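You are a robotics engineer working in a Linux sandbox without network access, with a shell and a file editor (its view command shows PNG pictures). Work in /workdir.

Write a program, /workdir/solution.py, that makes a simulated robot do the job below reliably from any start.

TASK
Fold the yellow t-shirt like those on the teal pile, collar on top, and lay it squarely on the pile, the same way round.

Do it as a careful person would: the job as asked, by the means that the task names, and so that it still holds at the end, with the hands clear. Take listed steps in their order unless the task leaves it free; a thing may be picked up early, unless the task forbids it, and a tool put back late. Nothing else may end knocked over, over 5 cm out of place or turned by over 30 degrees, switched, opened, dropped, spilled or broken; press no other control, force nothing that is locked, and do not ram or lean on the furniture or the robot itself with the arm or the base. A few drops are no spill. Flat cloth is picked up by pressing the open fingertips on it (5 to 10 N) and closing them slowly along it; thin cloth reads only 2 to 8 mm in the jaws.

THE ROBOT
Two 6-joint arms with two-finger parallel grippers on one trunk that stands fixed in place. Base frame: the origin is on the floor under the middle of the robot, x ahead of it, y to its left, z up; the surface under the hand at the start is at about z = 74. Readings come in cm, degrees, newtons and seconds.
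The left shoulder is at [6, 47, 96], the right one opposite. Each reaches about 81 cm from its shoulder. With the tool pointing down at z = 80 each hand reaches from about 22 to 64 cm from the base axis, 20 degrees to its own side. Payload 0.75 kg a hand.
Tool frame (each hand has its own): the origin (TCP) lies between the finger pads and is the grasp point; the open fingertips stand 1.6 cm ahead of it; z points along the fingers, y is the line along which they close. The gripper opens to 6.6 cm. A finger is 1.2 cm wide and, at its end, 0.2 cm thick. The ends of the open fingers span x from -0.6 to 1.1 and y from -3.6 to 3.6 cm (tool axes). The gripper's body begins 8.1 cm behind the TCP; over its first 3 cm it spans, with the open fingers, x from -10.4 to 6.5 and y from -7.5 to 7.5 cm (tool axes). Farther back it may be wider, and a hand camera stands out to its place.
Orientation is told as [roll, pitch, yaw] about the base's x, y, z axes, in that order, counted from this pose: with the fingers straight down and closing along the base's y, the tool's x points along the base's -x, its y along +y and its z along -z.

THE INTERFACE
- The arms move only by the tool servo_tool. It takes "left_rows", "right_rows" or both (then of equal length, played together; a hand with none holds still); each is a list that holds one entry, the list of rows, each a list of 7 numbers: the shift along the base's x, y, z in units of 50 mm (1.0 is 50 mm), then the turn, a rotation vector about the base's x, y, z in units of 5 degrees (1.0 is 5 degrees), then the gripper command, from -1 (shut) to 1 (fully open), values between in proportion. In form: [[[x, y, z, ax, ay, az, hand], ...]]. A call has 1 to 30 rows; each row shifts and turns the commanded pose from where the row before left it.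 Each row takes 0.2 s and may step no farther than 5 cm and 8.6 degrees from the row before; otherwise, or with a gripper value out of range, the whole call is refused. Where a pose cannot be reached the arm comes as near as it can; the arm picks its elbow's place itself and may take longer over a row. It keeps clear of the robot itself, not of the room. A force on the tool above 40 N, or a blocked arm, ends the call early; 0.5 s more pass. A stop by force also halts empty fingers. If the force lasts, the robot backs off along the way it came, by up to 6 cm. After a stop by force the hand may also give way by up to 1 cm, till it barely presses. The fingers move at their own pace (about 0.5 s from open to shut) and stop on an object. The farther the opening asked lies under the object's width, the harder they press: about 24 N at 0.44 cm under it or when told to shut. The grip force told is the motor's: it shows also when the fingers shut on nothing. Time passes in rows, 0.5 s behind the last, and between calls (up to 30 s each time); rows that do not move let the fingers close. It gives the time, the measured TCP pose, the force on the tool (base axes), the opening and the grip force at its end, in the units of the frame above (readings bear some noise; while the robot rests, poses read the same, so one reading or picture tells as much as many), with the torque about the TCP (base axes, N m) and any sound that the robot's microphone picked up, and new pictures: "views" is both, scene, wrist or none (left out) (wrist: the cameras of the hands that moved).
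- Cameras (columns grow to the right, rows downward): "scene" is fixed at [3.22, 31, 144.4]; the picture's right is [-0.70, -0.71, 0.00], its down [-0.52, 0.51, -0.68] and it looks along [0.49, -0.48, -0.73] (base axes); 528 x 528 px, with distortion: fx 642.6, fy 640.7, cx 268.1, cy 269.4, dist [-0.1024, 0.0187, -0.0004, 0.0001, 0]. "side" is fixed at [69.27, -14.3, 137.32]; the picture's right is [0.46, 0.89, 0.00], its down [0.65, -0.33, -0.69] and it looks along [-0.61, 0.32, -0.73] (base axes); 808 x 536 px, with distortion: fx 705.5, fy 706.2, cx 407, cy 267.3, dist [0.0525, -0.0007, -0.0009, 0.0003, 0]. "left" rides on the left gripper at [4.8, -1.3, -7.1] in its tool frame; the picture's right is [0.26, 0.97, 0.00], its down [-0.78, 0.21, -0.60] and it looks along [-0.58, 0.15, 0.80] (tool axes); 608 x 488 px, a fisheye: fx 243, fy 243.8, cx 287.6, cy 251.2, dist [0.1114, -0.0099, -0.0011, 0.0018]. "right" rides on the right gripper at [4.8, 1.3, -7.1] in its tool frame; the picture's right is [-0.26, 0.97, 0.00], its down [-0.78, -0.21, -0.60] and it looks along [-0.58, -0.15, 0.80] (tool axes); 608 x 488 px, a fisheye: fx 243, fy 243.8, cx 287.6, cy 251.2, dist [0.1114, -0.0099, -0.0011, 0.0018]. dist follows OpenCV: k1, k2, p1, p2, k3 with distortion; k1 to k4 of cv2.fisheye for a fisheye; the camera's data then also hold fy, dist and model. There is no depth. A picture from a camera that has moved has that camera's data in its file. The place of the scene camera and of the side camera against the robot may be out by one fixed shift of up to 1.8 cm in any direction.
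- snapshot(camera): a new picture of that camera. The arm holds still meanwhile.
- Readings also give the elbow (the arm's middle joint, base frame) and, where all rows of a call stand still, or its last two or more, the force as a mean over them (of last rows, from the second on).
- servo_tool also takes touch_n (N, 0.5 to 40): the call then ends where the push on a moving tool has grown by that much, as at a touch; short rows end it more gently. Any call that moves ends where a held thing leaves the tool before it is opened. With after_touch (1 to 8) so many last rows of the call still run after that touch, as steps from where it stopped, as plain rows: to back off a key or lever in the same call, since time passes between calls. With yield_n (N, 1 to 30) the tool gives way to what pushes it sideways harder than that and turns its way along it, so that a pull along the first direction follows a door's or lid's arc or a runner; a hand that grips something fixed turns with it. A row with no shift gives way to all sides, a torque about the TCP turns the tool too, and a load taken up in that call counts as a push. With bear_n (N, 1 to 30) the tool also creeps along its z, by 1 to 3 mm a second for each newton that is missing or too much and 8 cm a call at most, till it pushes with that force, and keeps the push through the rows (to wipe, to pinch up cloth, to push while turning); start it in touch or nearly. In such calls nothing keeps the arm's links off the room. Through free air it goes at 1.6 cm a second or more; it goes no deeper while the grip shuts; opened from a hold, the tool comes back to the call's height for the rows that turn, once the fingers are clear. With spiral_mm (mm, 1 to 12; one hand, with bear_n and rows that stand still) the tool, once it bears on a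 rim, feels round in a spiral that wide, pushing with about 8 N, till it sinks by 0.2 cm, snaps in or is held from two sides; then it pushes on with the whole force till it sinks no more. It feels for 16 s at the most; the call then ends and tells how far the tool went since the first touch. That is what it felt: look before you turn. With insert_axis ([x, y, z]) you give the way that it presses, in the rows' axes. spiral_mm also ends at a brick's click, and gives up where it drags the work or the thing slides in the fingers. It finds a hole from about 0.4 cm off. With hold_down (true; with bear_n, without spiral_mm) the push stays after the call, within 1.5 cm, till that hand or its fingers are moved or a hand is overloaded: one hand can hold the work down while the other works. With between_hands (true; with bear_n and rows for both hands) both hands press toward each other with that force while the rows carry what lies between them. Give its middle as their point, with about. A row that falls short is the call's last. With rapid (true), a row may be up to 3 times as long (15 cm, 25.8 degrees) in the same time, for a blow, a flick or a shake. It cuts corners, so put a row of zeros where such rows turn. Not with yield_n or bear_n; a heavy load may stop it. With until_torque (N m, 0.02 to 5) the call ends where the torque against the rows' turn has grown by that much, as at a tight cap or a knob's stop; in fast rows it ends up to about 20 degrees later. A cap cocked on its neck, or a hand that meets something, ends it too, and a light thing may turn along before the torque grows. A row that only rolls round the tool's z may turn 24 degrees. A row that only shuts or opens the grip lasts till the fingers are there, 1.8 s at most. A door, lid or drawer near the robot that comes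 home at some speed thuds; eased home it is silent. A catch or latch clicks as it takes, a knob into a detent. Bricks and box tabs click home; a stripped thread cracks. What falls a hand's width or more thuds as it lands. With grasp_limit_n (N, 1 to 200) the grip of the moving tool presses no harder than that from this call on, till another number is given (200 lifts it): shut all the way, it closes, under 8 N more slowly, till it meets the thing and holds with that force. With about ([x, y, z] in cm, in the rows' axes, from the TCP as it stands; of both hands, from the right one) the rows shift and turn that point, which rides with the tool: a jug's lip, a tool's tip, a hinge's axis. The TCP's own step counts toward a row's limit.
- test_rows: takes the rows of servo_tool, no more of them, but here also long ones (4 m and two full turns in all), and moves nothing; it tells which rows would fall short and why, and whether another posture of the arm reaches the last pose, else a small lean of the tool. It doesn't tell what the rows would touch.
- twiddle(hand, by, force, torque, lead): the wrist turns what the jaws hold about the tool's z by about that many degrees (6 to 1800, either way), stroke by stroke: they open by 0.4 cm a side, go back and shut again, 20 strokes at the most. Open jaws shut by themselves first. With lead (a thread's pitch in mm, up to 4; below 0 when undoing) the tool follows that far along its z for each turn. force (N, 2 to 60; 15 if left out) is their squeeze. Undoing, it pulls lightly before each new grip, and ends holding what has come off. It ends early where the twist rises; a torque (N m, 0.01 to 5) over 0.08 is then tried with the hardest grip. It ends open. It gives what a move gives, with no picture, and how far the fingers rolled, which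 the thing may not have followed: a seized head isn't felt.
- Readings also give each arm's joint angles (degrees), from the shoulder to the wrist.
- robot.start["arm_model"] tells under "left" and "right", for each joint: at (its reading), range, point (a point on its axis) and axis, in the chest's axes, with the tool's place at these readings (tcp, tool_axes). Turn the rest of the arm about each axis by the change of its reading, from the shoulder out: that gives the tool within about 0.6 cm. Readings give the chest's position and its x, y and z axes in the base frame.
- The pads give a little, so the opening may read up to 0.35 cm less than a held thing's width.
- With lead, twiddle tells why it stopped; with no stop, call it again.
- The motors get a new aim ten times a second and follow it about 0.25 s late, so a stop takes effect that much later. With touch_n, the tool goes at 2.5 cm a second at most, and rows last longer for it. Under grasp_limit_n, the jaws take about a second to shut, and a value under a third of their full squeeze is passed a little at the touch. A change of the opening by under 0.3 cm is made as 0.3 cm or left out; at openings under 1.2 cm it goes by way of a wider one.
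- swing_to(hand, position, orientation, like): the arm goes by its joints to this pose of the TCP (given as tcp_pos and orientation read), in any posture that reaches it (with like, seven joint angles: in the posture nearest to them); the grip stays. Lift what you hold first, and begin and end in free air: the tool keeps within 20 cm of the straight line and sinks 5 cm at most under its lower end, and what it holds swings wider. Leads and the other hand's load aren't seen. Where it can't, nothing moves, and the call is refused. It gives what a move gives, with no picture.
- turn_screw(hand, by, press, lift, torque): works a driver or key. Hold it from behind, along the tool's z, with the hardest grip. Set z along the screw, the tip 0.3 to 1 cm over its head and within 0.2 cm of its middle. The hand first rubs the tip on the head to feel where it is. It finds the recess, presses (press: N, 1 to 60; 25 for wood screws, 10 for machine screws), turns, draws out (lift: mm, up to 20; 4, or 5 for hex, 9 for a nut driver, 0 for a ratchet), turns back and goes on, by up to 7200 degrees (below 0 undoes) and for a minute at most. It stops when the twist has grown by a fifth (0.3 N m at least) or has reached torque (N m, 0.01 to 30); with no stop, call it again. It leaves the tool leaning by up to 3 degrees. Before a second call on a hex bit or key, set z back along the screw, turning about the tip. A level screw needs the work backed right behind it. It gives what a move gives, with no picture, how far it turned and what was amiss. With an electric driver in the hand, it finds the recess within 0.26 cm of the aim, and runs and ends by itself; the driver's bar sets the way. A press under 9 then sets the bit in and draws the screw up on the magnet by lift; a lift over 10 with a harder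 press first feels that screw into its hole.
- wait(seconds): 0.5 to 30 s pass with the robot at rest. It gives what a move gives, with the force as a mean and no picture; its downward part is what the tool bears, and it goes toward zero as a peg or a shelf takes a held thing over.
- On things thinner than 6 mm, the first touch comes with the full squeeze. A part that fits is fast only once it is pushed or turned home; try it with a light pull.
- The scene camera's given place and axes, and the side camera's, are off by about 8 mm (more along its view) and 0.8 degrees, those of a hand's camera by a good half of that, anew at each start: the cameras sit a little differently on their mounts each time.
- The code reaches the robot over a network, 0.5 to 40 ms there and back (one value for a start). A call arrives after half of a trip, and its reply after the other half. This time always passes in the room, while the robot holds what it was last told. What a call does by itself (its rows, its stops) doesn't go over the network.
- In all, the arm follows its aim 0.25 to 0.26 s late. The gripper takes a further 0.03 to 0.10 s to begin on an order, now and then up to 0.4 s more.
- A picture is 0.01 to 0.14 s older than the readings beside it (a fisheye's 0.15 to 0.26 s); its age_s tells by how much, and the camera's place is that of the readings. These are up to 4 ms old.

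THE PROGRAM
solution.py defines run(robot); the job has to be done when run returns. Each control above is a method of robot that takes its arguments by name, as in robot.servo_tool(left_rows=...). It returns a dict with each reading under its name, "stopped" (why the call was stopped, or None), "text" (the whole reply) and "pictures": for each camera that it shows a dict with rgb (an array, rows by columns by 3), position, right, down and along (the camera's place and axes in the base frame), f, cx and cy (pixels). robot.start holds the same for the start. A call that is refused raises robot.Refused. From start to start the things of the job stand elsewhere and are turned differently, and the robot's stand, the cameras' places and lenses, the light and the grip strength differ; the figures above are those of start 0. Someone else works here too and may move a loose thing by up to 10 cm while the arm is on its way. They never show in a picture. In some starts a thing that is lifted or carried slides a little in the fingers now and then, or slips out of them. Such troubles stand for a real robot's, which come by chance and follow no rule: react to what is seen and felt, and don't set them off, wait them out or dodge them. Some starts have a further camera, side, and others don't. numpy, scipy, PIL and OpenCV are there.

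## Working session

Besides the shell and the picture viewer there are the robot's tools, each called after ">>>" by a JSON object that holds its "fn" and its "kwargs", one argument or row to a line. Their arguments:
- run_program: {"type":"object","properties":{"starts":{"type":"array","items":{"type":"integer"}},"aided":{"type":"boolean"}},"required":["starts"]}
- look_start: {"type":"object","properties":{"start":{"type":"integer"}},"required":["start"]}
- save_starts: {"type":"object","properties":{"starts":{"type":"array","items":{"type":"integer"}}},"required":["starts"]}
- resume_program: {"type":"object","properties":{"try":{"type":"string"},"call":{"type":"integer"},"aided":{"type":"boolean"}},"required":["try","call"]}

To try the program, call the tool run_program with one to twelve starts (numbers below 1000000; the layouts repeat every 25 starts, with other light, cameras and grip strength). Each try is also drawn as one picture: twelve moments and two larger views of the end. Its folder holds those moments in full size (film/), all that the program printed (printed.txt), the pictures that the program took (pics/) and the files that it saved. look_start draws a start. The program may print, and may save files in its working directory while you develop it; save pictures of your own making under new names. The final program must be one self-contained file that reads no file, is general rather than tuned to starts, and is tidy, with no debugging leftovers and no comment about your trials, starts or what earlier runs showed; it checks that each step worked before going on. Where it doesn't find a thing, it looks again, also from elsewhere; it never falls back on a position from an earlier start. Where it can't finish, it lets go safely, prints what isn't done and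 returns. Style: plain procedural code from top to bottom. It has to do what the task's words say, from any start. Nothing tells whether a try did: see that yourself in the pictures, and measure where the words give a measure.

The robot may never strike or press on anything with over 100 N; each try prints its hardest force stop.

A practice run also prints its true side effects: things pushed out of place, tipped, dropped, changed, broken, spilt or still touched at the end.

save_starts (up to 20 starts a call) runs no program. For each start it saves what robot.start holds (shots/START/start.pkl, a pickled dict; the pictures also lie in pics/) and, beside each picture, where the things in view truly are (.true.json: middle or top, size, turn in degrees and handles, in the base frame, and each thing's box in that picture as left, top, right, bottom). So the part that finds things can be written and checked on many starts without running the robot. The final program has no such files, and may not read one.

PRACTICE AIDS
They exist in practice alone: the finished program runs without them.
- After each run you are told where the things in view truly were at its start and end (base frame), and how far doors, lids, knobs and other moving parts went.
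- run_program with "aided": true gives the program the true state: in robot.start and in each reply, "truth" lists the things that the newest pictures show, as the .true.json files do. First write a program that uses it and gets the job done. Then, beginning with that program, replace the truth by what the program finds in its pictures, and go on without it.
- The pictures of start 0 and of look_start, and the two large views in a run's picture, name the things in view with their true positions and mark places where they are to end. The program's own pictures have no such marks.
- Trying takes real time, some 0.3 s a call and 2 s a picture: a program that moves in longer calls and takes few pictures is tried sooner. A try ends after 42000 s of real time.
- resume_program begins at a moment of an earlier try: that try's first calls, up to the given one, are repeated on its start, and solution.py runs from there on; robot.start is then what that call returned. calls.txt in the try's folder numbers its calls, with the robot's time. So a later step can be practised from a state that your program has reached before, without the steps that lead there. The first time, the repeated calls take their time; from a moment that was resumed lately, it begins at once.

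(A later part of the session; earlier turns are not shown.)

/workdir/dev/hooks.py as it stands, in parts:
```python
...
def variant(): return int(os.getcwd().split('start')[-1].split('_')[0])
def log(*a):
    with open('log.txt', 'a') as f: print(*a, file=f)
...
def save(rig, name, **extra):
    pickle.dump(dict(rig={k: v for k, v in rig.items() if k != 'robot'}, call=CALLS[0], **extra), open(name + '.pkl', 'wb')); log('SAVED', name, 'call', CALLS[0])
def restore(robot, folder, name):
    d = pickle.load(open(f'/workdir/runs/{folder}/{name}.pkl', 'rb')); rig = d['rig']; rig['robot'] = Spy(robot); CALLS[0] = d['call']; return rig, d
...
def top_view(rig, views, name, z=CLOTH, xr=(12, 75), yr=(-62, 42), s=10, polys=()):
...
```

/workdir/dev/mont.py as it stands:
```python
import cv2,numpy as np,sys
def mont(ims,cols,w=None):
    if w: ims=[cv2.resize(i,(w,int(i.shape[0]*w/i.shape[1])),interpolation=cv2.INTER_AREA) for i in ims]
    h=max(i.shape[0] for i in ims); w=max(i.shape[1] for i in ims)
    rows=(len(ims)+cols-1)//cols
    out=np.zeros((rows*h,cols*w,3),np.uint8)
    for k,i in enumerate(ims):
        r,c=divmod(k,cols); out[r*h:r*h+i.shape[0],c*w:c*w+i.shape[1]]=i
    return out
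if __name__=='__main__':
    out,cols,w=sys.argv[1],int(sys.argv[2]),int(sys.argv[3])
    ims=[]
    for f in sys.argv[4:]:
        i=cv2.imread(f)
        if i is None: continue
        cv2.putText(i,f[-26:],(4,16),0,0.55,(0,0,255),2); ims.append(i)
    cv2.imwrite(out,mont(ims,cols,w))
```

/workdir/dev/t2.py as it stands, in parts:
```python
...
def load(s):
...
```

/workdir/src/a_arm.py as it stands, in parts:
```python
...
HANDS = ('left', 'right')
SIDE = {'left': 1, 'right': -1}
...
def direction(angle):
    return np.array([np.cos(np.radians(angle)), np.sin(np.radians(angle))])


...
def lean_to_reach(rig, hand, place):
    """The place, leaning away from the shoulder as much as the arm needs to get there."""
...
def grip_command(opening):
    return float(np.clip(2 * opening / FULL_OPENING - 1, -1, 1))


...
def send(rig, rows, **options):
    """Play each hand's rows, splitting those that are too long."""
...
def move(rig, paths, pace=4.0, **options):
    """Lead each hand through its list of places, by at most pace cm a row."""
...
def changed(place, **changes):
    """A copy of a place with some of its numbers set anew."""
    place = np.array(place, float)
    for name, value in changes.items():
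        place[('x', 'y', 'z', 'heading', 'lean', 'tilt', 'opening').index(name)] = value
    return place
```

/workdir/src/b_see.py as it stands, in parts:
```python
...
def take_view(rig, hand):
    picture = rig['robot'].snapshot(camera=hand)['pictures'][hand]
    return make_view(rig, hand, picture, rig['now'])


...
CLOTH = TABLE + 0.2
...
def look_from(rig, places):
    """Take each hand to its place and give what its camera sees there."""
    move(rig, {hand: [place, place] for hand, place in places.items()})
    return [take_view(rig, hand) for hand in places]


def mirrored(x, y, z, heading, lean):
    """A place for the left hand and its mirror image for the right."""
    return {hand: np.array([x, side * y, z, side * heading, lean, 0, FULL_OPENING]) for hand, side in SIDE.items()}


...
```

```bash
cd /workdir && cat src/b_see.py && cat dev/hooks.py && cat dev/e4.py && cat dev/build.sh
```

```text
# ---------------------------------------------------------------- the hand cameras

def colour_masks(rgb):
    """Which pixels show yellow cloth, bare wood and teal cloth."""
    image = cv2.GaussianBlur(rgb.astype(np.float32), (0, 0), 1.0) + 3
    red, green, blue = np.moveaxis(np.log(image), 2, 0)
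    warm = (image.max(axis=2) > 70) & (red - green > -0.03) & (red - blue > 0.15)
    yellowness = np.clip((2 * green - red - blue) * 200 + 60, 0, 255).astype(np.uint8)
    limit = cv2.threshold(yellowness[warm], 0, 255, cv2.THRESH_OTSU)[0] if warm.any() else 255
    teal = (image.max(axis=2) > 25) & (red - green < -0.2)
    return large_patches(warm & (yellowness > limit)), warm & (yellowness <= limit), large_patches(teal)


def large_patches(mask):
    mask = cv2.morphologyEx(mask.astype(np.uint8), cv2.MORPH_OPEN, np.ones((3, 3), np.uint8))
    _, labels, stats, _ = cv2.connectedComponentsWithStats(mask)
    return (stats[:, cv2.CC_STAT_AREA] > 300)[labels] & (mask > 0)


def border_pixels(inside, outside):
    """Pixels on the border of one mask, where it meets the other and nothing hides it."""
    hidden = cv2.morphologyEx((~inside & ~outside).astype(np.uint8), cv2.MORPH_OPEN, np.ones((3, 3), np.uint8))
    hidden[[0, -1]] = hidden[:, [0, -1]] = 1
    cross = cv2.getStructuringElement(cv2.MORPH_CROSS, (3, 3))
    border = cv2.morphologyEx(inside.astype(np.uint8), cv2.MORPH_GRADIENT, cross) > 0
    return np.argwhere(border & (cv2.dilate(hidden, np.ones((9, 9), np.uint8)) == 0))[:, ::-1].astype(float)


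def pixel_rays(picture, pixels):
    """Unit rays, in the camera's own axes, through pixels of a fisheye picture."""
    flat = (pixels - [picture['cx'], picture['cy']]) / [picture['f'], picture['fy']]
    radius = np.linalg.norm(flat, axis=1) + 1e-9
    angle = radius.copy()
    for _ in range(20):
        angle = radius / np.polyval([*picture['dist'][::-1], 1], angle ** 2)
    return np.c_[flat * (np.sin(angle) / radius)[:, None], np.cos(angle)]


def take_view(rig, hand):
    picture = rig['robot'].snapshot(camera=hand)['pictures'][hand]
    return make_view(rig, hand, picture, rig['now'])


def make_view(rig, hand, picture, reading):
    tcp, tool = read_pose(reading, hand)
    joints = read_joints(reading, hand)
    yellow, wood, teal = colour_masks(picture['rgb'])
    axes = np.array([picture['right'], picture['down'], picture['along']])
    view = {'hand': hand, 'picture': picture, 'joints': joints, 'motion': chain(rig[hand], joints)[3],
            'mount': (np.array(picture['position']) - tcp) @ tool, 'axes': axes @ tool,
            'yellow': yellow, 'wood': wood, 'teal': teal}
    for name, inside, outside in (('yellow', yellow, wood | teal), ('teal', teal, wood | yellow)):
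        rays = pixel_rays(picture, border_pixels(inside, outside))
        view[name + ' rays'] = rays[rays @ axes[:, 2] < -0.4]
    return view


def camera_pose(rig, view, flaws=None):
    """The true place and axes (as rows) of the camera that took a view."""
    arm = rig[view['hand']]
    flaws = arm['flaws'] if flaws is None else flaws
    tcp, tool = chain(arm, view['joints'] + joint_error(flaws, view['motion']))[:2]
    return tcp + tool @ (view['mount'] + flaws[3:6]), view['axes'] @ (tool @ turn(flaws[:3])).T


def on_level(camera, rays, height):
    """Where rays meet a level plane, and how many cm there a pixel's error makes."""
    origin, axes = camera
    rays = rays @ axes
    distance = (height - origin[2]) / rays[:, 2]
    return origin[:2] + rays[:, :2] * distance[:, None], distance / np.sqrt(np.abs(rays[:, 2])) / 243


def pixels_of(rig, view, points):
    origin, axes = camera_pose(rig, view)
    picture, local = view['picture'], (points - origin) @ axes.T
    radius = np.hypot(local[..., 0], local[..., 1]) + 1e-9
    angle = np.arctan2(radius, local[..., 2])
    scale = angle * np.polyval([*picture['dist'][::-1], 1], angle ** 2) / radius
    pixels = local[..., :2] * scale[..., None] * [picture['f'], picture['fy']] + [picture['cx'], picture['cy']]
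    return pixels.astype(np.float32)


def share_of(rig, views, colour, points):
    """For each point, the share of the views seeing it in which it has the colour (nan if none does)."""
    votes = np.zeros((2, *points.shape[:-1]))
    for view in views:
        pixels = pixels_of(rig, view, points)
        for vote, mask in zip(votes, (view[colour], view['yellow'] | view['wood'] | view['teal'])):
            vote += cv2.remap(mask.astype(np.uint8), pixels, None, cv2.INTER_NEAREST)
    return votes[0] / np.where(votes[1] > 0, votes[1], np.nan)


def patch_of(rig, views, colour, height):
    """The points, half a cm apart, of the largest patch of a colour on the table; None if there is none."""
    grid = np.stack(np.meshgrid(np.arange(12, 85, 0.5), np.arange(-75, 55, 0.5), [height], indexing='ij'), -1)[:, :, 0]
    mask = (np.nan_to_num(share_of(rig, views, colour, grid)) > 0.5).astype(np.uint8)
    count, labels, stats, _ = cv2.connectedComponentsWithStats(mask)
    if count < 2 or stats[1:, cv2.CC_STAT_AREA].max() < 600:
        return None
    return grid[labels == 1 + stats[1:, cv2.CC_STAT_AREA].argmax()][:, :2]


def to_table(frame, points):
    """Points given along and across a frame (x, y, angle), in the base frame."""
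    points = np.asarray(points, float)
    return frame[:2] + points[..., :1] * direction(frame[2]) + points[..., 1:2] * direction(frame[2] + 90)


def to_frame(frame, points):
    return (points - frame[:2]) @ np.array([direction(frame[2]), direction(frame[2] + 90)]).T


def beyond(polygon, points):
    """Distance of points from a clockwise polygon's edge, positive outside."""
    sides = np.roll(polygon, -1, axis=0) - polygon
    offsets = points[:, None] - polygon
    along = np.clip((offsets * sides).sum(axis=2) / ((sides ** 2).sum(axis=1) + 1e-9), 0, 1)
    offsets = offsets - along[..., None] * sides
    nearest = np.linalg.norm(offsets, axis=2).argmin(axis=1)
    offsets, sides = offsets[np.arange(len(points)), nearest], sides[nearest]
    return np.linalg.norm(offsets, axis=1) * np.sign(sides[:, 0] * offsets[:, 1] - sides[:, 1] * offsets[:, 0])


def robust_fit(misses, guess, spread):
    """The numbers near a guess that make the misses (in pixels) small, whatever a few stray ones say."""
    def cost(steps, scale):
        miss = misses(guess + steps * spread) / scale
        return np.r_[np.sign(miss) * np.sqrt(np.log1p(miss ** 2)) * scale / 1.5, steps]

    steps = np.zeros(len(guess))
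    for scale in (15, 4, 1.5):
        steps = least_squares(cost, steps, args=(scale,), max_nfev=12).x
    return guess + steps * spread


def some(rays, count):
    return rays[::max(1, len(rays) // count)]


# ---------------------------------------------------------------- the shirt

# Half the outline of a t-shirt, along it from the hem and across it from its middle.
HEM, ARMPIT, CUFF_LOW, CUFF_HIGH, SHOULDER, COLLAR = range(6)
HALF_SHIRT = np.array([[0, 16.9], [26.9, 16.9], [25.2, 20.8], [34.7, 26.8], [40.4, 17.2], [45.0, 6.1],
                       [46.0, 5.7], [44.6, 3.0], [44.35, 0]])
CLOTH = TABLE + 0.2


def shirt_outline(half):
    return np.r_[half, half[-2::-1] * [1, -1]]


def rough_shirt_frame(patch):
    """The hem's middle and the way to the collar, from the patch that the flat shirt covers."""
    outline = shirt_outline(HALF_SHIRT)
    moments = cv2.moments(outline.astype(np.float32))
    frames = [np.r_[patch.mean(axis=0) - moments['m10'] / moments['m00'] * direction(angle), angle]
              for angle in range(-180, 180, 5)]
    return min(frames, key=lambda frame: np.maximum(beyond(outline, to_frame(frame, patch[::7])), 0).sum())


def calibrate(rig, views, frame):
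    """Fit both arms' flaws and the flat shirt's frame and size to the views. Gives frame, half outline, miss."""
    rays = [some(view['yellow rays'], 60) for view in views]

    def misses(numbers):
        flaws = dict(zip(HANDS, numbers[5:].reshape(2, -1)))
        found = [on_level(camera_pose(rig, view, flaws[view['hand']]), r, CLOTH) for view, r in zip(views, rays)]
        points, grain = (np.concatenate(part) for part in zip(*found))
        return beyond(shirt_outline(HALF_SHIRT * numbers[3:5]), to_frame(numbers, points)) / grain

    guess = np.r_[frame, 1, 1, np.zeros(2 * len(FLAW_SPREAD))]
    numbers = robust_fit(misses, guess, np.r_[5, 5, 10, 0.01, 0.01, FLAW_SPREAD, FLAW_SPREAD])
    for hand, flaws in zip(HANDS, numbers[5:].reshape(2, -1)):
        rig[hand]['flaws'] = flaws
    return numbers[:3], HALF_SHIRT * numbers[3:5], np.percentile(np.abs(misses(numbers)), 75)


def look_from(rig, places):
    """Take each hand to its place and give what its camera sees there."""
    move(rig, {hand: [place, place] for hand, place in places.items()})
    return [take_view(rig, hand) for hand in places]


def mirrored(x, y, z, heading, lean):
    """A place for the left hand and its mirror image for the right."""
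    return {hand: np.array([x, side * y, z, side * heading, lean, 0, FULL_OPENING]) for hand, side in SIDE.items()}


SURVEY = [(34, 17, 100, 10, 10), (47, 15, 91, 35, 0), (54, 12, 92, -35, 30), (31, 13, 88, -70, 20),
          (30, 17, 94, 20, -10), (44, 15, 98, -15, 15)]


def folded_outline(half, folds):
    """The shirt's outline with its sides folded in; folds gives a side's distance at the hem and shoulder."""
    halves = []
    for side in (1, -1):
        points = half
        if side in folds:
            near, far = folds[side]
            shoulder = np.interp(far, half[[COLLAR, SHOULDER], 1], half[[COLLAR, SHOULDER], 0])
            points = np.r_[[[0, near], [shoulder, far]], half[COLLAR:]]
        halves.append(points * [1, side])
    return np.r_[halves[0], halves[1][-2::-1]]


def locate_shirt(rig, views, half, frame, folds):
    """Fit the frame and the fold lines of the shirt to the views. Gives frame, folds and the miss."""
    found = [on_level(camera_pose(rig, view), some(view['yellow rays'], 120), CLOTH + 0.2) for view in views]
    points, grain = (np.concatenate(part) for part in zip(*found))

    def unpack(numbers):
        return numbers[:3], dict(zip(folds, numbers[3:].reshape(-1, 2)))

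    def misses(numbers):
        return beyond(folded_outline(half, unpack(numbers)[1]), to_frame(numbers, points)) / grain

    guess = np.r_[frame, np.ravel(list(folds.values()))]
    numbers = robust_fit(misses, guess, np.r_[5, 5, 10, np.full(2 * len(folds), 3)])
    return (*unpack(numbers), np.percentile(np.abs(misses(numbers)), 75))


# ======== DEV HOOKS ========
import os, time, pickle, glob, sys
np.set_printoptions(precision=2, suppress=True, linewidth=200)
T0 = time.time(); CALLS = [0]
def variant(): return int(os.getcwd().split('start')[-1].split('_')[0])
def log(*a):
    with open('log.txt', 'a') as f: print(*a, file=f)
class Spy:
    def __init__(s, robot): s.r = robot; s.start = robot.start; s.Refused = robot.Refused; s.truth = robot.start.get('truth')
    def __getattr__(s, n):
        f = getattr(s.r, n)
        def g(**k):
            CALLS[0] += 1; r = f(**k)
            if r.get('pictures') and r.get('truth'): s.truth = r['truth']
            return r
        return g
_send = send
def send(rig, rows, **o):
    _send(rig, rows, **o); r = rig['now']
    for h in rows:
        pl = rig[h]['place']; arm = rig[h]; q = read_joints(r, h)
        tool = chain(arm, q + joint_error(arm['flaws'], chain(arm, q)[3]))[1]
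        log(f"#{CALLS[0]} t={r['time']:.1f} real={time.time()-T0:.0f} {h[0]} n={len(rows[h])} {np.round(pl,1)} d={fingertips(rig,h)-pl[:3]} dR={np.round(turn_between(place_pose(pl)[1],tool),1)} F={r[h+'_ft_force']} o={r[h+'_opening']} g={r[h+'_grip_force']} {o or ''} {r['stopped'] or ''}")
    odd = [l for l in r['text'].split('\n') if not l.startswith(('time', 'left_', 'right_', 'chest', 'truth')) and 'allow a turn' not in l]
    if odd: log('   TEXT', ' / '.join(odd)[:300])
    if r['stopped'] and 'force' in r['stopped']: raise SystemExit('force stop')
def save(rig, name, **extra):
    pickle.dump(dict(rig={k: v for k, v in rig.items() if k != 'robot'}, call=CALLS[0], **extra), open(name + '.pkl', 'wb')); log('SAVED', name, 'call', CALLS[0])
def restore(robot, folder, name):
    d = pickle.load(open(f'/workdir/runs/{folder}/{name}.pkl', 'rb')); rig = d['rig']; rig['robot'] = Spy(robot); CALLS[0] = d['call']; return rig, d
def watch(rig, tag=''):
    cam = {1: 'scene', 15: 'scene', 24: 'scene'}.get(variant(), 'side')
    try: r = rig['robot'].snapshot(camera=cam)
    except rig['robot'].Refused: return
    for t in r.get('truth') or []:
        if 'yellow' in t['name']: log('  truth', tag, CALLS[0], {k: v for k, v in t.items() if k not in ('box', 'name', 'corners')})
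def top_view(rig, views, name, z=CLOTH, xr=(12, 75), yr=(-62, 42), s=10, polys=()):
    xs = xr[1] - (np.arange(int((xr[1]-xr[0])*s))+.5)/s; ys = yr[1] - (np.arange(int((yr[1]-yr[0])*s))+.5)/s
    G = np.stack(np.meshgrid(xs, ys, [z], indexing='ij'), -1)[:, :, 0]; acc = np.zeros(G.shape); W = np.zeros(G.shape[:2]) + 1e-30
    for v in views:
        px = pixels_of(rig, v, G); o = camera_pose(rig, v)[0]; d = np.linalg.norm(G - o, axis=2)
        ok = cv2.erode(cv2.morphologyEx((v['yellow'] | v['wood'] | v['teal']).astype(np.uint8), cv2.MORPH_CLOSE, np.ones((7, 7), np.uint8)), np.ones((5, 5), np.uint8))
        w = (cv2.remap(ok, px, None, cv2.INTER_NEAREST) + 1e-9) * ((o[2]-z) / d / d * 20) ** 12
        acc += w[..., None] * cv2.remap(np.ascontiguousarray(v['picture']['rgb']), px, None, cv2.INTER_CUBIC); W += w
    im = np.ascontiguousarray((acc / W[..., None]).clip(0, 255).astype(np.uint8)[..., ::-1])
    for x in range(int(np.ceil(xr[0]/10))*10, int(xr[1])+1, 10):
        for y in range(int(np.ceil(yr[0]/10))*10, int(yr[1])+1, 10): cv2.drawMarker(im, (int((yr[1]-y)*s), int((xr[1]-x)*s)), (255, 0, 0), 0, 7)
        cv2.putText(im, str(x), (2, int((xr[1]-x)*s)), 0, .45, (255, 0, 0), 1)
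    for y in range(int(np.ceil(yr[0]/10))*10, int(yr[1])+1, 10): cv2.putText(im, str(y), (int((yr[1]-y)*s), 12), 0, .45, (255, 0, 0), 1)
    for P in polys: cv2.polylines(im, [np.round(np.c_[(yr[1]-P[:, 1])*s, (xr[1]-P[:, 0])*s]).astype(np.int32)], True, (0, 0, 255), 1)
    cv2.imwrite(name + '.png', im); return im
def pinch(rig, grips, slide, force=7):
    move(rig, {h: [changed(p, z=p[2] + 6), changed(p, z=p[2] + 2.0)] for h, p in grips.items()})
    move(rig, {h: [changed(p, z=p[2] + 0.2)] for h, p in grips.items()}, pace=1.0)
    send(rig, {h: np.array([[0] * 6 + [grip_command(p[6])]] * 5) for h, p in grips.items()}, bear_n=force)
    n = 6
    send(rig, {h: np.array([[*slide[h] / n / 5, 0, 0, 0, 0, grip_command(o)] for o in np.linspace(p[6], 0, n + 1)[1:]] + [[0] * 6 + [-1]]) for h, p in grips.items()}, bear_n=force)
    for h, p in grips.items():
        rig[h]['place'] = changed(p, x=p[0] + slide[h][0], y=p[1] + slide[h][1], opening=0)

# cuff depth, opening, push; hem heading, inset, opening, end lean, push
VARIANTS = {4: ((2.6, 3.6, 3.0), (90, 0.9, 2.4, 45, 0.0)), 20: ((2.9, 3.9, 3.0), (60, 0.9, 2.8, 30, 0.0)),
            21: ((2.9, 3.9, 2.0), (90, 0.6, 2.2, 25, 0.0)), 9: ((2.6, 3.6, 2.0), (50, 0.6, 3.0, 30, 1.5)),
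            1: ((2.6, 3.6, 3.0), (70, 0.9, 2.6, 45, 0.0)), 15: ((2.9, 3.9, 3.0), (90, 0.9, 3.0, 45, 1.0))}

def side_fold(rig, frame, half, s, edge, pull, layer):
    (d, op, push), (hh, inset, hop, endlean, hpush) = VARIANTS[variant()]
    same, other = ('right', 'left') if s < 0 else ('left', 'right')
    a = bearing(half[CUFF_HIGH] - half[CUFF_LOW]); inward = direction(a - 90); m = np.array([1, s])
    mid = (half[CUFF_HIGH] + half[CUFF_LOW]) / 2
    cuff = mid + inward * (d - op / 2); cs = inward * op / 2
    hem = np.array([3, half[HEM][1] - inset])
    hs = direction(hh - 90) * hop / 2
    grips = {same: np.array([*to_table(frame, cuff * m), CLOTH, frame[2] + s * a, 20 * (s > 0), 0, op])}
    while True:
        g = lean_to_reach(rig, other, np.array([*to_table(frame, hem * m), CLOTH, s * hh, 15, 0, hop]))
        if g[0] >= 26.3 + (hh < 85) * (0.8 + max(0, g[4] - 15) * 0.1 * np.cos(np.radians(hh)) * 1.6): break
        hem[0] += 0.1
    grips[other] = g
    slide = {same: to_table(frame, cs * m) - frame[:2], other: to_table(frame, hs * m) - frame[:2]}
    move(rig, {h: [changed(p, z=90)] for h, p in grips.items()})
    pinch(rig, grips, slide); watch(rig, 'closed')
    held = {same: cuff + cs, other: hem + hs}
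    fold = edge + 1.4
    def at(h, phi, shift, rise=0.8):
        u, v = held[h]; r = v - fold; f = np.radians(phi)
        xy = to_table(frame, [u, s * (fold + r * np.cos(f))]) + [0, shift]
        z = CLOTH + max(rise * r * np.sin(f), 0) + (1.6 + layer * (h == same)) * min(1, phi / 40)
        head, lean = grips[h][3:5]; k = np.clip((phi - 30) / 120, 0, 1)
        if h == same: head = frame[2] + s * a * (1 - 2 * k); lean = lean * (1 - k) + 15 * k
        else: head = head + k * 0; lean = lean * (1 - k) + endlean * k
        return np.array([*xy, z, head, lean, 0, 0])
    move(rig, {h: [at(h, 12, 0), at(h, 25, 0)] + [at(h, 25, pull)] * bool(pull) for h in grips}, pace=2.0)
    watch(rig, 'pulled')
    move(rig, {h: [at(h, p, pull) for p in (50, 70, 90, 110, 130, 150)] for h in grips}, pace=2.5)
    move(rig, {h: [at(h, p, pull) for p in (165, 180)] for h in grips}, pace=1.5)
    watch(rig, 'down'); take_view(rig, same); take_view(rig, other)
    fw = {same: np.r_[-s * direction(frame[2] + 90) * push, np.zeros(5)], other: np.r_[-s * direction(frame[2] + 90) * hpush - slide[other] * [1, 0], np.zeros(5)]}
    move(rig, {h: [changed(rig[h]['place'] + fw[h] * k, opening=o) for k, o in ((0.3, 1.3), (0.7, 2.6), (1, 2.6))] + [changed(rig[h]['place'] + fw[h], opening=2.6, z=84)] for h in grips}, pace=3)
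    return frame + [0, pull, 0]

def survey(rig):
    return look_from(rig, mirrored(29, 13, 97, 0, -3)) + look_from(rig, mirrored(51, 13, 97, -10, 8))

def run(robot):
    rig = {'robot': Spy(robot), 'now': robot.start, **{h: make_arm(robot.start, h) for h in HANDS}}
    views = []
    for spot in SURVEY:
        views += look_from(rig, mirrored(*spot))
    frame = rough_shirt_frame(patch_of(rig, views, 'yellow', CLOTH))
    frame, half, miss = calibrate(rig, views, frame)
    log('calib', frame, half[6] / HALF_SHIRT[6], miss)
    save(rig, 'calib', frame=frame, half=half, views=views)
    folds = {}
    for side in (-1, 1):
        pull = -max(3, to_table(frame, [7, 0])[1] - 2.5, to_table(frame, [30, 0])[1] - 5) if side < 0 else 0
        frame = side_fold(rig, frame, half, side, 9.45, pull, 0.7 * (side > 0)); log('expected', frame)
        views = survey(rig); folds[side] = (9.45, 9.45); watch(rig, 'end')
        frame, folds, miss = locate_shirt(rig, views, half, frame, folds); log('FIT', frame, folds, miss)
        top_view(rig, views, f'top{len(folds)}', xr=(14, 72), yr=(-24, 32), s=12, polys=[to_table(frame, folded_outline(half, folds))])
        save(rig, f'fold{len(folds)}', frame=frame, half=half, folds=folds, views=views)
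#!/bin/sh
# build.sh overlay.py : dev build;  build.sh : final build
cd /workdir; cat src/[a-z]_*.py > solution.py
[ -n "$1" ] && cat dev/hooks.py "$1" >> solution.py
python3 -c "import ast;ast.parse(open('/workdir/solution.py').read())" && wc -l solution.py
```

View /workdir/start0/pics/000_side.png

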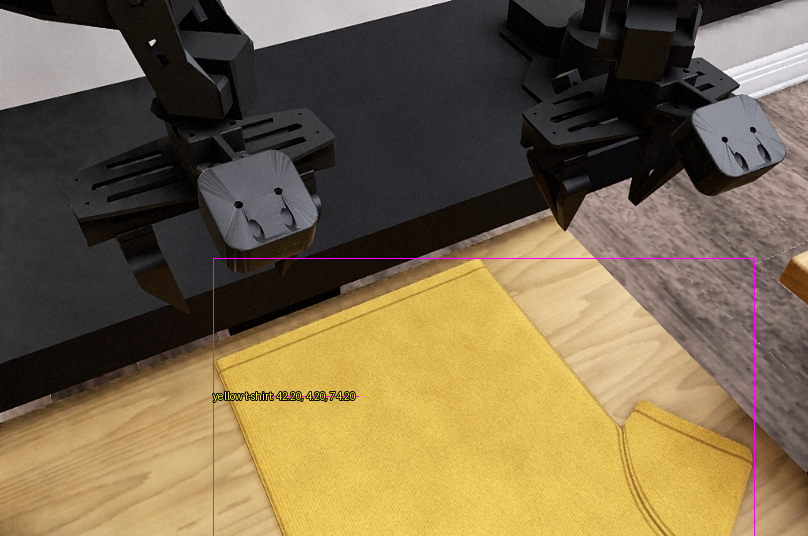

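View /workdir/start0/pics/000_scene.png

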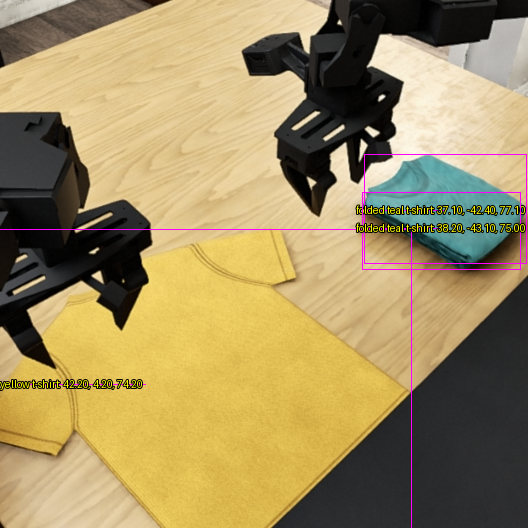

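```bash
cd /workdir && ls runs runs/010_start20 runs/010_start20/* | head -120; cat shots/4/*.true.json 2>/dev/null | head -50; ls shots/4 shots/4/*; python3 dev/mont.py /tmp/m.png 3 1800 runs/010_start{4,20,21,9,1,15}/top2.png
```

```text
runs/010_start20/calib.pkl
runs/010_start20/calls.txt
runs/010_start20/film.png
runs/010_start20/fold1.pkl
runs/010_start20/fold2.pkl
runs/010_start20/log.txt
runs/010_start20/printed.txt
runs/010_start20/solution.py
runs/010_start20/top1.png
runs/010_start20/top2.png

runs:
003_start0
004_start20
004_start4
005_start4
006_start13
006_start19
006_start24
006_start4
007_start20
007_start21
007_start4
007_start9
008_start0
008_start1
008_start2
008_start3
009_start1
009_start15
009_start20
009_start21
009_start4
009_start9
010_start1
010_start15
010_start20
010_start21
010_start4
010_start9

runs/010_start20:
calib.pkl
calls.txt
film
film.png
fold1.pkl
fold2.pkl
log.txt
pics
printed.txt
solution.py
top1.png
top2.png

runs/010_start20/film:
00_0s.png
01_6s.png
02_12s.png
03_18s.png
04_24s.png
05_30s.png
06_35s.png
07_41s.png
08_47s.png
09_54s.png
10_59s.png
11_59s.png

runs/010_start20/pics:
000_left.json
000_left.png
000_right.json
000_right.png
000_scene.json
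000_scene.png
000_side.json
000_side.png
002_left.json
002_left.png
003_right.json
003_right.png
005_left.json
005_left.png
006_right.json
006_right.png
009_left.json
009_left.png
010_right.json
010_right.png
012_left.json
012_left.png
013_right.json
013_right.png
016_left.json
016_left.png
017_right.json
017_right.png
019_left.json
019_left.png
020_right.json
020_right.png
028_side.json
028_side.png
030_side.json
030_side.png
034_side.json
034_side.png
035_right.json
035_right.png
036_left.json
036_left.png
039_left.json
039_left.png
040_right.json
040_right.png
043_left.json
043_left.png
044_right.json
044_right.png
shots/4/start.pkl

shots/4:
pics
start.pkl

shots/4/pics:
000_left.json
000_left.png
000_left.true.json
000_right.json
000_right.png
000_right.true.json
000_scene.json
000_scene.png
000_scene.true.json
000_side.json
000_side.png
000_side.true.json
```

View /tmp/m.png

```text
read_image /tmp/m.png failed: ret.returncode=1, ret.stderr=b'convert: the picture is 5400x3728 pixels; each side may be at most 4096\n'
```

```bash
cd /workdir && cat shots/4/pics/000_scene.true.json; echo; cat runs/010_start20/log.txt | cut -c1-260 | tail -45
```

```text
{"time_s": 0.0, "things": [{"name": "yellow t-shirt", "centre": [42.1, 5.8, 74.2], "corners": [[53.8, 30.9, 74.3], [19.1, 22.6, 74.2], [18.8, -10.7, 74.2], [53.4, -19.5, 74.3]], "top_z": 74.8, "own_corners": [[18.8, -10.7, 74.2], [19.1, 22.6, 74.2], [53.8, 30.9, 74.3], [53.4, -19.5, 74.3]], "lies_open": 1.0, "neck": [62.4, 5.6, 74.2], "box": [76, 272, 456, 534]}, {"name": "folded teal t-shirt", "centre": [35.4, -31.5, 77.1], "size": [18.9, 22.9, 2.1], "yaw": -99.0, "tilt": 0, "foot_top_z": [76.1, 78.2], "box": [411, 246, 545, 345]}, {"name": "folded teal t-shirt", "centre": [36.3, -33.0, 75.0], "size": [18.9, 22.9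, 2.1], "yaw": -101.0, "tilt": 0, "foot_top_z": [73.8, 76.2], "box": [410, 275, 545, 350]}]}
  truth pulled 26 {'centre': [43.1, 2.4, 74.5], 'top_z': 78.0, 'own_corners': [[23.6, -13.9, 74.2], [20.1, 19.0, 74.2], [54.9, 27.4, 74.2], [52.9, -22.3, 76.1]], 'lies_open': 0.99, 'neck': [62.8, 1.8, 74.2]}
#27 t=28.6 real=239 r n=12 [51.  -0.4 79.9 31.6 20.   0.   0. ] d=[ 0.   -0.11  0.1 ] dR=[0.4 1.3 0.1] F=[-1.4, -1.8, 2.6] o=0.33 g=33.3  
#27 t=28.6 real=239 l n=12 [ 28.4  -5.3  77.5 -60.   30.    0.    0. ] d=[-0.16 -0.06 -0.38] dR=[ 0.6 -0.   0.2] F=[2.5, -6.2, -2.9] o=0.18 g=5.7  
#28 t=29.9 real=272 r n=4 [51.1  1.  75.8 31.6 22.5  0.   0. ] d=[ 0.13 -0.11  0.08] dR=[-0.  -0.3  0.5] F=[2.1, 2.7, 1.6] o=0.33 g=32.7  
#28 t=29.9 real=272 l n=4 [ 28.4  -4.8  75.8 -60.   30.    0.    0. ] d=[-0.04 -0.11  0.53] dR=[-0.6 -0.2 -0.3] F=[0.4, -1.2, 2.7] o=0.18 g=5.8  
  truth down 29 {'centre': [43.2, 4.9, 74.5], 'top_z': 78.8, 'own_corners': [[24.7, -7.1, 78.8], [20.2, 18.9, 74.2], [55.0, 27.3, 74.2], [54.9, 3.6, 77.3]], 'lies_open': 0.8, 'neck': [62.8, 1.8, 74.2]}
#32 t=32.1 real=328 r n=6 [51.1  4.  84.  31.6 31.   0.   2.6] d=[-0.01 -0.2  -1.12] dR=[-0.7  0.7 -0. ] F=[7.6, 9.9, -0.7] o=2.63 g=0.1  
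#32 t=32.1 real=328 l n=6 [ 27.2  -4.8  84.  -60.   30.    0.    2.6] d=[ 0.05 -0.29 -0.5 ] dR=[0.3 0.5 0.7] F=[0.2, 0.0, -3.4] o=2.55 g=0.0  
expected [19.91  1.93 -0.67]
#33 t=34.9 real=333 l n=11 [29.  13.  97.   0.  -3.   0.   6.6] d=[ 0.4  -0.19  0.7 ] dR=[ 0.4 -0.8 -0.7] F=[0.5, -0.2, -3.4] o=6.59 g=0.1  
#33 t=34.9 real=333 r n=11 [ 29.  -13.   97.    0.   -3.    0.    6.6] d=[0.4  0.65 1.7 ] dR=[ 0.2 -1.7 -0.4] F=[4.2, 5.1, 1.0] o=6.59 g=0.2  
#36 t=37.0 real=337 l n=7 [ 51.   13.   97.  -10.    9.    0.    6.6] d=[-0.17  0.18 -0.06] dR=[-0.2  0.2  0.7] F=[-7.1, 5.4, -1.9] o=6.59 g=0.1  
#36 t=37.0 real=337 r n=7 [ 51.  -13.   97.   10.    9.    0.    6.6] d=[-0.19 -0.14 -0.02] dR=[-0.   0.3 -0. ] F=[-8.6, -6.1, -3.6] o=6.59 g=0.0  
  truth end 39 {'centre': [43.1, 5.0, 74.4], 'top_z': 76.7, 'own_corners': [[21.4, -5.3, 75.7], [20.2, 18.9, 74.2], [55.0, 27.3, 74.2], [53.7, 6.3, 75.5]], 'lies_open': 0.8, 'neck': [62.8, 1.8, 74.2]}
FIT [19.98  1.85  0.85] {-1: array([10.08,  9.93])} 3.4892150064969982
SAVED fold1 call 39
#40 t=40.0 real=342 l n=10 [49.8 25.  90.  33.1 20.   0.   3.9] d=[-0.11 -0.01 -0.43] dR=[ 0.8  0.3 -0.9] F=[5.3, -4.3, -0.6] o=3.89 g=0.1  
#40 t=40.0 real=342 r n=10 [28.4 17.8 90.  60.  34.5  0.   2.8] d=[-0.25 -0.17 -0.44] dR=[-0.2  0.2 -0. ] F=[-3.7, -10.4, -1.6] o=2.77 g=0.1  
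#41 t=41.4 real=344 l n=4 [49.8 25.  76.2 33.1 20.   0.   3.9] d=[-0.2   0.3   0.26] dR=[-0.1 -0.5  0.4] F=[0.5, -0.7, 1.4] o=3.89 g=0.0  
#41 t=41.4 real=344 r n=4 [28.4 17.8 76.2 60.  30.5  0.   2.8] d=[0.27 0.1  0.14] dR=[ 0.4 -0.3  0.6] F=[-0.6, -1.5, 2.5] o=2.77 g=0.0  
#42 t=42.4 real=362 l n=2 [49.8 25.  74.4 33.1 20.   0.   3.9] d=[ 0.26 -0.22  0.43] dR=[-0.6 -0.4 -0. ] F=[-4.5, 4.1, 2.8] o=3.89 g=0.2  
#42 t=42.4 real=362 r n=2 [28.4 17.8 74.4 60.  30.5  0.   2.8] d=[0.12 0.2  0.53] dR=[ 0.8 -0.2 -0. ] F=[-1.3, -5.1, 5.3] o=2.77 g=0.0  
#43 t=44.0 real=388 l n=5 [49.8 25.  74.4 33.1 20.   0.   3.9] d=[ 0.72 -0.39  0.3 ] dR=[-0.9 -1.1 -0.2] F=[-4.9, 2.1, 9.3] o=3.89 g=0.0 {'bear_n': 7} 
#43 t=44.0 real=388 r n=5 [28.4 17.8 74.4 60.  30.5  0.   2.8] d=[0.3  0.71 0.51] dR=[ 1.3 -0.4 -0.1] F=[-3.8, -12.3, 8.4] o=2.77 g=0.2 {'bear_n': 7} 
#44 t=45.9 real=419 l n=7 [49.8 25.  74.4 33.1 20.   0.   3.9] d=[ 2.15 -1.57  0.34] dR=[-0.5 -1.5  0.1] F=[-5.9, 4.8, 9.4] o=0.33 g=32.8 {'bear_n': 7} 
#44 t=45.9 real=419 r n=7 [28.4 17.8 74.4 60.  30.5  0.   2.8] d=[1.04 0.62 0.52] dR=[ 1.6 -0.6 -0. ] F=[-2.7, -1.5, 6.8] o=0.18 g=33.4 {'bear_n': 7} 
  truth closed 45 {'centre': [42.7, 6.0, 74.5], 'top_z': 76.6, 'own_corners': [[20.1, -2.3, 75.6], [22.3, 20.1, 75.4], [54.9, 26.9, 74.7], [53.2, 6.9, 75.5]], 'lies_open': 0.78, 'neck': [62.3, 2.3, 74.2]}
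#46 t=47.3 real=439 l n=4 [50.8 22.4 79.1 33.1 20.   0.   0. ] d=[-0.68  0.05 -0.97] dR=[0.6 1.7 0.2] F=[-0.3, 0.3, -3.5] o=0.33 g=32.9  
#46 t=47.3 real=439 r n=4 [29.7 16.7 76.6 60.  30.5  0.   0. ] d=[ 0.19 -0.73 -1.74] dR=[-1.4  0.9 -0.3] F=[3.8, 10.2, -0.7] o=0.18 g=33.3  
  truth pulled 47 {'centre': [42.5, 5.7, 74.7], 'top_z': 78.6, 'own_corners': [[20.1, -2.4, 75.6], [23.4, 18.3, 75.7], [52.8, 26.1, 77.4], [53.2, 6.9, 75.5]], 'lies_open': 0.75, 'neck': [62.3, 2.4, 74.2]}
#48 t=50.3 real=496 l n=12 [ 51.1   4.3  80.6 -31.4  15.    0.    0. ] d=[ 0.04  0.05 -0.09] dR=[-0.5  1.3  0.3] F=[-6.1, 6.4, 0.7] o=0.33 g=32.9  
#48 t=50.3 real=496 r n=12 [29.8  9.1 77.5 60.  30.   0.   0. ] d=[ 0.08 -0.34 -0.35] dR=[-1.2  0.2  0.2] F=[3.0, 7.4, -3.7] o=0.18 g=32.7  
#49 t=51.6 real=522 l n=4 [ 51.1   2.9  76.5 -31.4  15.    0.    0. ] d=[-0.02  0.05 -0.06] dR=[-0.  -0.4 -0.4] F=[-5.9, 5.9, 0.7] o=0.33 g=33.1  
#49 t=51.6 real=522 r n=4 [29.8  8.6 75.8 60.  30.   0.   0. ] d=[0.01 0.11 0.77] dR=[ 0.9 -0.4 -0.1] F=[0.2, 1.8, 1.9] o=0.18 g=33.5  
  truth down 50 {'centre': [42.6, 3.0, 74.8], 'top_z': 77.7, 'own_corners': [[20.1, -2.4, 75.6], [25.5, 12.6, 77.7], [55.6, 1.3, 76.7], [53.4, 7.0, 74.9]], 'lies_open': 0.54, 'neck': [62.3, 2.3, 74.2]}
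#53 t=53.5 real=565 l n=6 [ 51.2  -0.1  84.  -31.4  22.5   0.    2.6] d=[-0.24  0.45 -1.15] dR=[1.3 1.  0.1] F=[3.6, -3.7, -1.5] o=2.63 g=0.0  
#53 t=53.5 real=565 r n=6 [28.6  8.6 84.  60.  30.   0.   2.6] d=[-0.02 -0.   -0.77] dR=[-0.7  0.4 -0.3] F=[-0.3, -0.7, -2.4] o=2.59 g=0.1  
expected [19.98  1.85  0.85]
#54 t=56.4 real=569 l n=11 [29.  13.  97.   0.  -3.   0.   6.6] d=[ 0.28 -0.58  1.48] dR=[-0.1 -1.6  0.1] F=[4.1, -4.6, 0.5] o=6.59 g=0.1  
#54 t=56.4 real=569 r n=11 [ 29.  -13.   97.    0.   -3.    0.    6.6] d=[0.02 0.36 1.  ] dR=[-0.4 -1.1  0.5] F=[3.8, 5.4, 0.4] o=6.55 g=0.0  
#57 t=58.5 real=572 l n=7 [ 51.   13.   97.  -10.    9.    0.    6.6] d=[-0.02 -0.06 -0.19] dR=[-0.2  0.1  0.1] F=[-7.8, 6.2, -2.1] o=6.59 g=0.0  
#57 t=58.5 real=572 r n=7 [ 51.  -13.   97.   10.    9.    0.    6.6] d=[ 0.17 -0.04 -0.18] dR=[ 0.4  0.5 -0.4] F=[-9.0, -5.9, -3.1] o=6.55 g=0.1  
  truth end 60 {'centre': [42.5, 2.8, 74.7], 'top_z': 77.4, 'own_corners': [[20.1, -2.5, 75.6], [23.1, 12.0, 76.9], [53.2, -2.9, 75.8], [53.4, 7.0, 74.9]], 'lies_open': 0.54, 'neck': [62.3, 2.3, 74.2]}
FIT [19.2   2.04 -1.81] {-1: array([8.33, 7.82]), 1: array([ 9.23, 11.94])} 4.461816068158542
SAVED fold2 call 60
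```

```bash
cd /workdir && python3 dev/mont.py /tmp/m.png 3 600 runs/010_start{4,20,21,9,1,15}/top2.png
```

```text
(no output)
```

View /tmp/m.png

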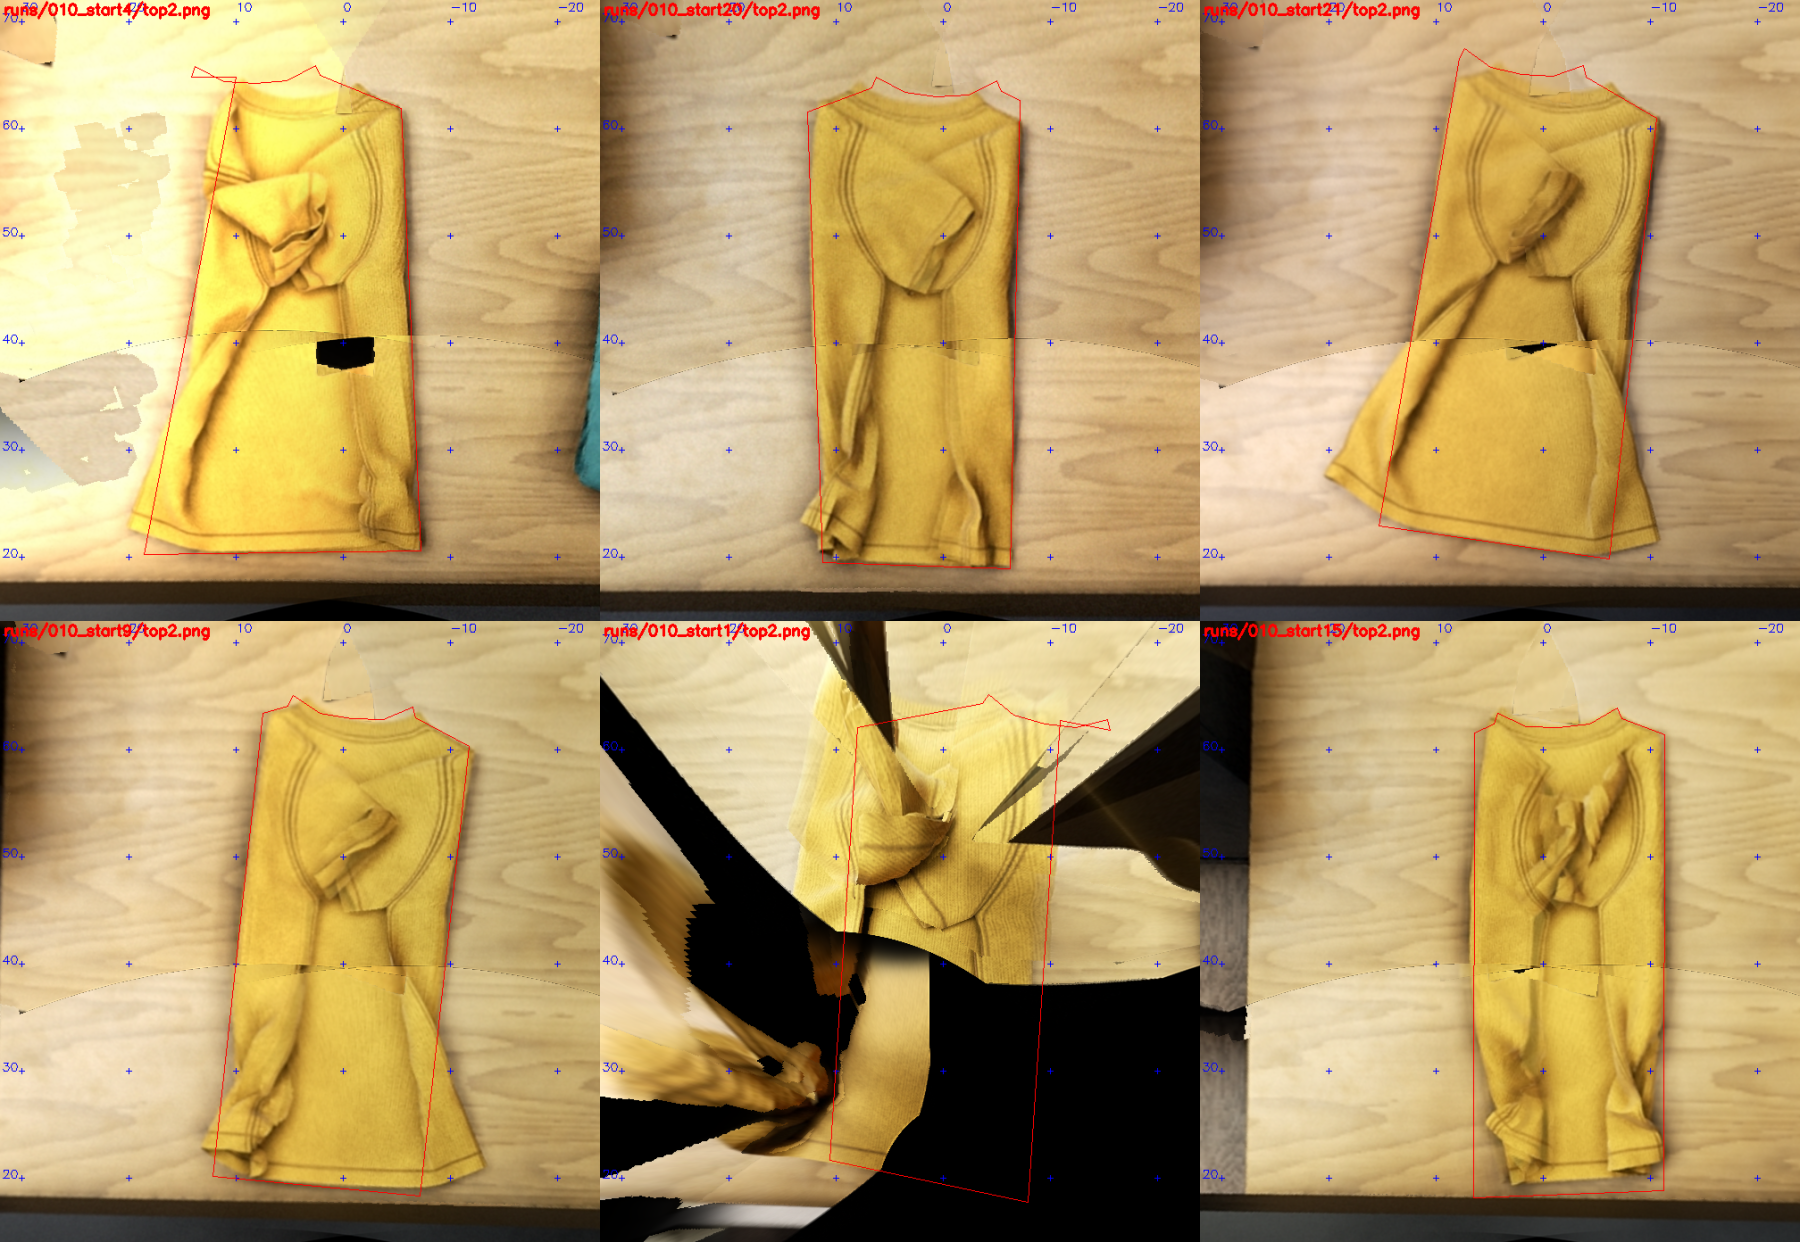

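```bash
cd /workdir
python3 - <<'E'
import json,glob
for f in sorted(glob.glob('shots/*/pics/000_scene.true.json'), key=lambda s:int(s.split('/')[1])):
    t=json.load(open(f))['things']
    y=[a for a in t if 'yellow' in a['name']][0]; p=[a for a in t if 'teal' in a['name']]
    print(f.split('/')[1], y['neck'][:2], [(a['centre'][:2], a['yaw']+90) for a in p])
E
cat > dev/common.py <<'E'
import json
def runno(): return int(os.getcwd().split('/')[-1].split('_')[0])
def true_pile():
    for cam in ('scene', 'right', 'side'):
        try: t = json.load(open(f'/workdir/shots/{variant() % 25}/pics/000_{cam}.true.json'))['things']
        except FileNotFoundError: continue
        for a in t:
            if 'teal' in a['name'] and a['centre'][2] > 76: return np.array([*a['centre'][:2], (a['yaw'] + 180) % 180 - 90])
def pinch(rig, grips, slide, force=7):
    move(rig, {h: [changed(p, z=p[2] + 6), changed(p, z=p[2] + 2.0)] for h, p in grips.items()})
    move(rig, {h: [changed(p, z=p[2] + 0.2)] for h, p in grips.items()}, pace=1.0)
    send(rig, {h: np.array([[0] * 6 + [grip_command(p[6])]] * 5) for h, p in grips.items()}, bear_n=force)
    n = 6
    send(rig, {h: np.array([[*slide[h] / n / 5, 0, 0, 0, 0, grip_command(o)] for o in np.linspace(p[6], 0, n + 1)[1:]] + [[0] * 6 + [-1]]) for h, p in grips.items()}, bear_n=force)
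    for h, p in grips.items():
        rig[h]['place'] = changed(p, x=p[0] + slide[h][0], y=p[1] + slide[h][1], opening=0)
def both(rig, tag=''):
    for cam in ('scene', 'side'):
        try: r = rig['robot'].snapshot(camera=cam)
        except rig['robot'].Refused: continue
        if cam == 'scene':
          for t in r.get('truth') or []:
            if 'yellow' in t['name']: log('  truth', tag, CALLS[0], {k: v for k, v in t.items() if k not in ('box', 'name', 'corners')})
E
cat dev/common.py > dev/e5.py; cat >> dev/e5.py <<'E'

def run(robot):
    rig, d = restore(robot, '010_start20', 'fold2')
    frame = np.array([20.0, 3.0, 0.0])
    op = 3.9
    grips, slide = {}, {}
    for h, s in SIDE.items():
        n = direction(s * 25)
        edge = np.array([63.2, 3 + s * 7.6])
        grips[h] = lean_to_reach(rig, h, np.array([*(edge - n * (2.9 - op / 2)), CLOTH, -s * 65, 35, 0, op]))
        slide[h] = -n * op / 2
    move(rig, {h: [changed(p, z=90)] for h, p in grips.items()})
    pinch(rig, grips, slide); both(rig, 'closed')
    P = {h: rig[h]['place'].copy() for h in HANDS}
    at = lambda x, z, head: {h: changed(P[h], x=x, z=z, heading=-SIDE[h] * head, lean=35) for h in HANDS}
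    def go(*pts, pace=2.5): move(rig, {h: [at(*p)[h] for p in pts] for h in HANDS}, pace=pace)
    go((60, 80, 65), (59, 87, 65), (57, 93, 68)); both(rig, 'up'); take_view(rig, 'left'); take_view(rig, 'right')
    go((47, 93, 90), (38, 86, 108)); both(rig, 'over')
    go((32, 80, 115), (29, 77, 115), pace=1.5); both(rig, 'down')
    fw = np.r_[-2.0, np.zeros(6)]
    move(rig, {h: [changed(rig[h]['place'] + fw * k, opening=o) for k, o in ((0.3, 1.3), (0.7, 2.6), (1, 2.6))] + [changed(rig[h]['place'] + fw, opening=2.6, z=86)] for h in HANDS}, pace=3)
    views = look_from(rig, mirrored(36, 13, 97, -10, 0)); both(rig, 'end')
    top_view(rig, views, 'top3', xr=(14, 72), yr=(-24, 32), s=12, z=75)
    save(rig, 'half', views=views)
E
dev/build.sh dev/e5.py
```

```text
0 [62.5, 4.3] [([37.1, -42.4], 2.0), ([38.2, -43.1], 0.0)]
1 [62.8, 8.9] [([49.2, -30.9], 4.0), ([50.6, -31.5], 1.0)]
2 [62.5, 3.7] []
3 [63.0, 0.9] [([42.5, -36.6], -1.0), ([43.6, -37.5], -4.0)]
4 [62.4, 5.6] [([35.4, -31.5], -9.0), ([36.3, -33.0], -11.0)]
5 [62.6, 1.8] [([38.2, -38.4], 2.0), ([39.3, -39.2], -1.0)]
6 [63.8, 6.7] [([50.3, -36.5], -14.0), ([51.0, -37.7], -17.0)]
7 [63.1, 0.3] [([38.7, -39.4], 9.0), ([40.0, -39.5], 6.0)]
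8 [62.9, 10.1] [([43.1, -33.2], -7.0), ([43.9, -34.7], -10.0)]
9 [63.2, 1.6] [([46.7, -40.4], 29.0), ([47.9, -40.9], 27.0)]
10 [62.8, -1.1] [([29.7, -39.9], 2.0), ([30.9, -40.6], 0.0)]
11 [63.7, 7.4] [([39.9, -30.0], -10.0), ([40.7, -31.4], -12.0)]
12 [64.4, 9.7] [([49.0, -35.8], -15.0)]
13 [65.1, 7.1] [([36.3, -34.7], -19.0), ([36.9, -35.6], -22.0)]
14 [61.8, -0.7] [([40.8, -47.0], 17.0), ([42.1, -47.0], 14.0)]
15 [62.4, 0.8] [([36.6, -46.7], -20.0), ([37.2, -47.5], -22.0)]
16 [66.2, 5.3] [([41.7, -33.2], -20.0), ([42.3, -34.0], -22.0)]
17 [62.4, -2.4] [([44.9, -43.3], -26.0), ([45.4, -44.0], -28.0)]
18 [65.1, 6.2] [([46.6, -31.8], -18.0), ([47.2, -32.7], -20.0)]
19 [63.3, 15.7] [([35.7, -31.8], 35.0), ([36.9, -32.2], 32.0)]
20 [63.8, 4.3] []
21 [64.1, 2.1] [([35.8, -42.1], 10.0), ([37.2, -42.0], 8.0)]
22 [62.8, 2.8] [([38.7, -39.8], 13.0), ([40.0, -39.7], 11.0)]
23 [61.7, 1.7] [([41.4, -46.9], -13.0), ([42.1, -48.2], -16.0)]
24 [63.2, 7.7] [([35.1, -33.6], -28.0), ([35.5, -34.3], -30.0)]
499 solution.py
```

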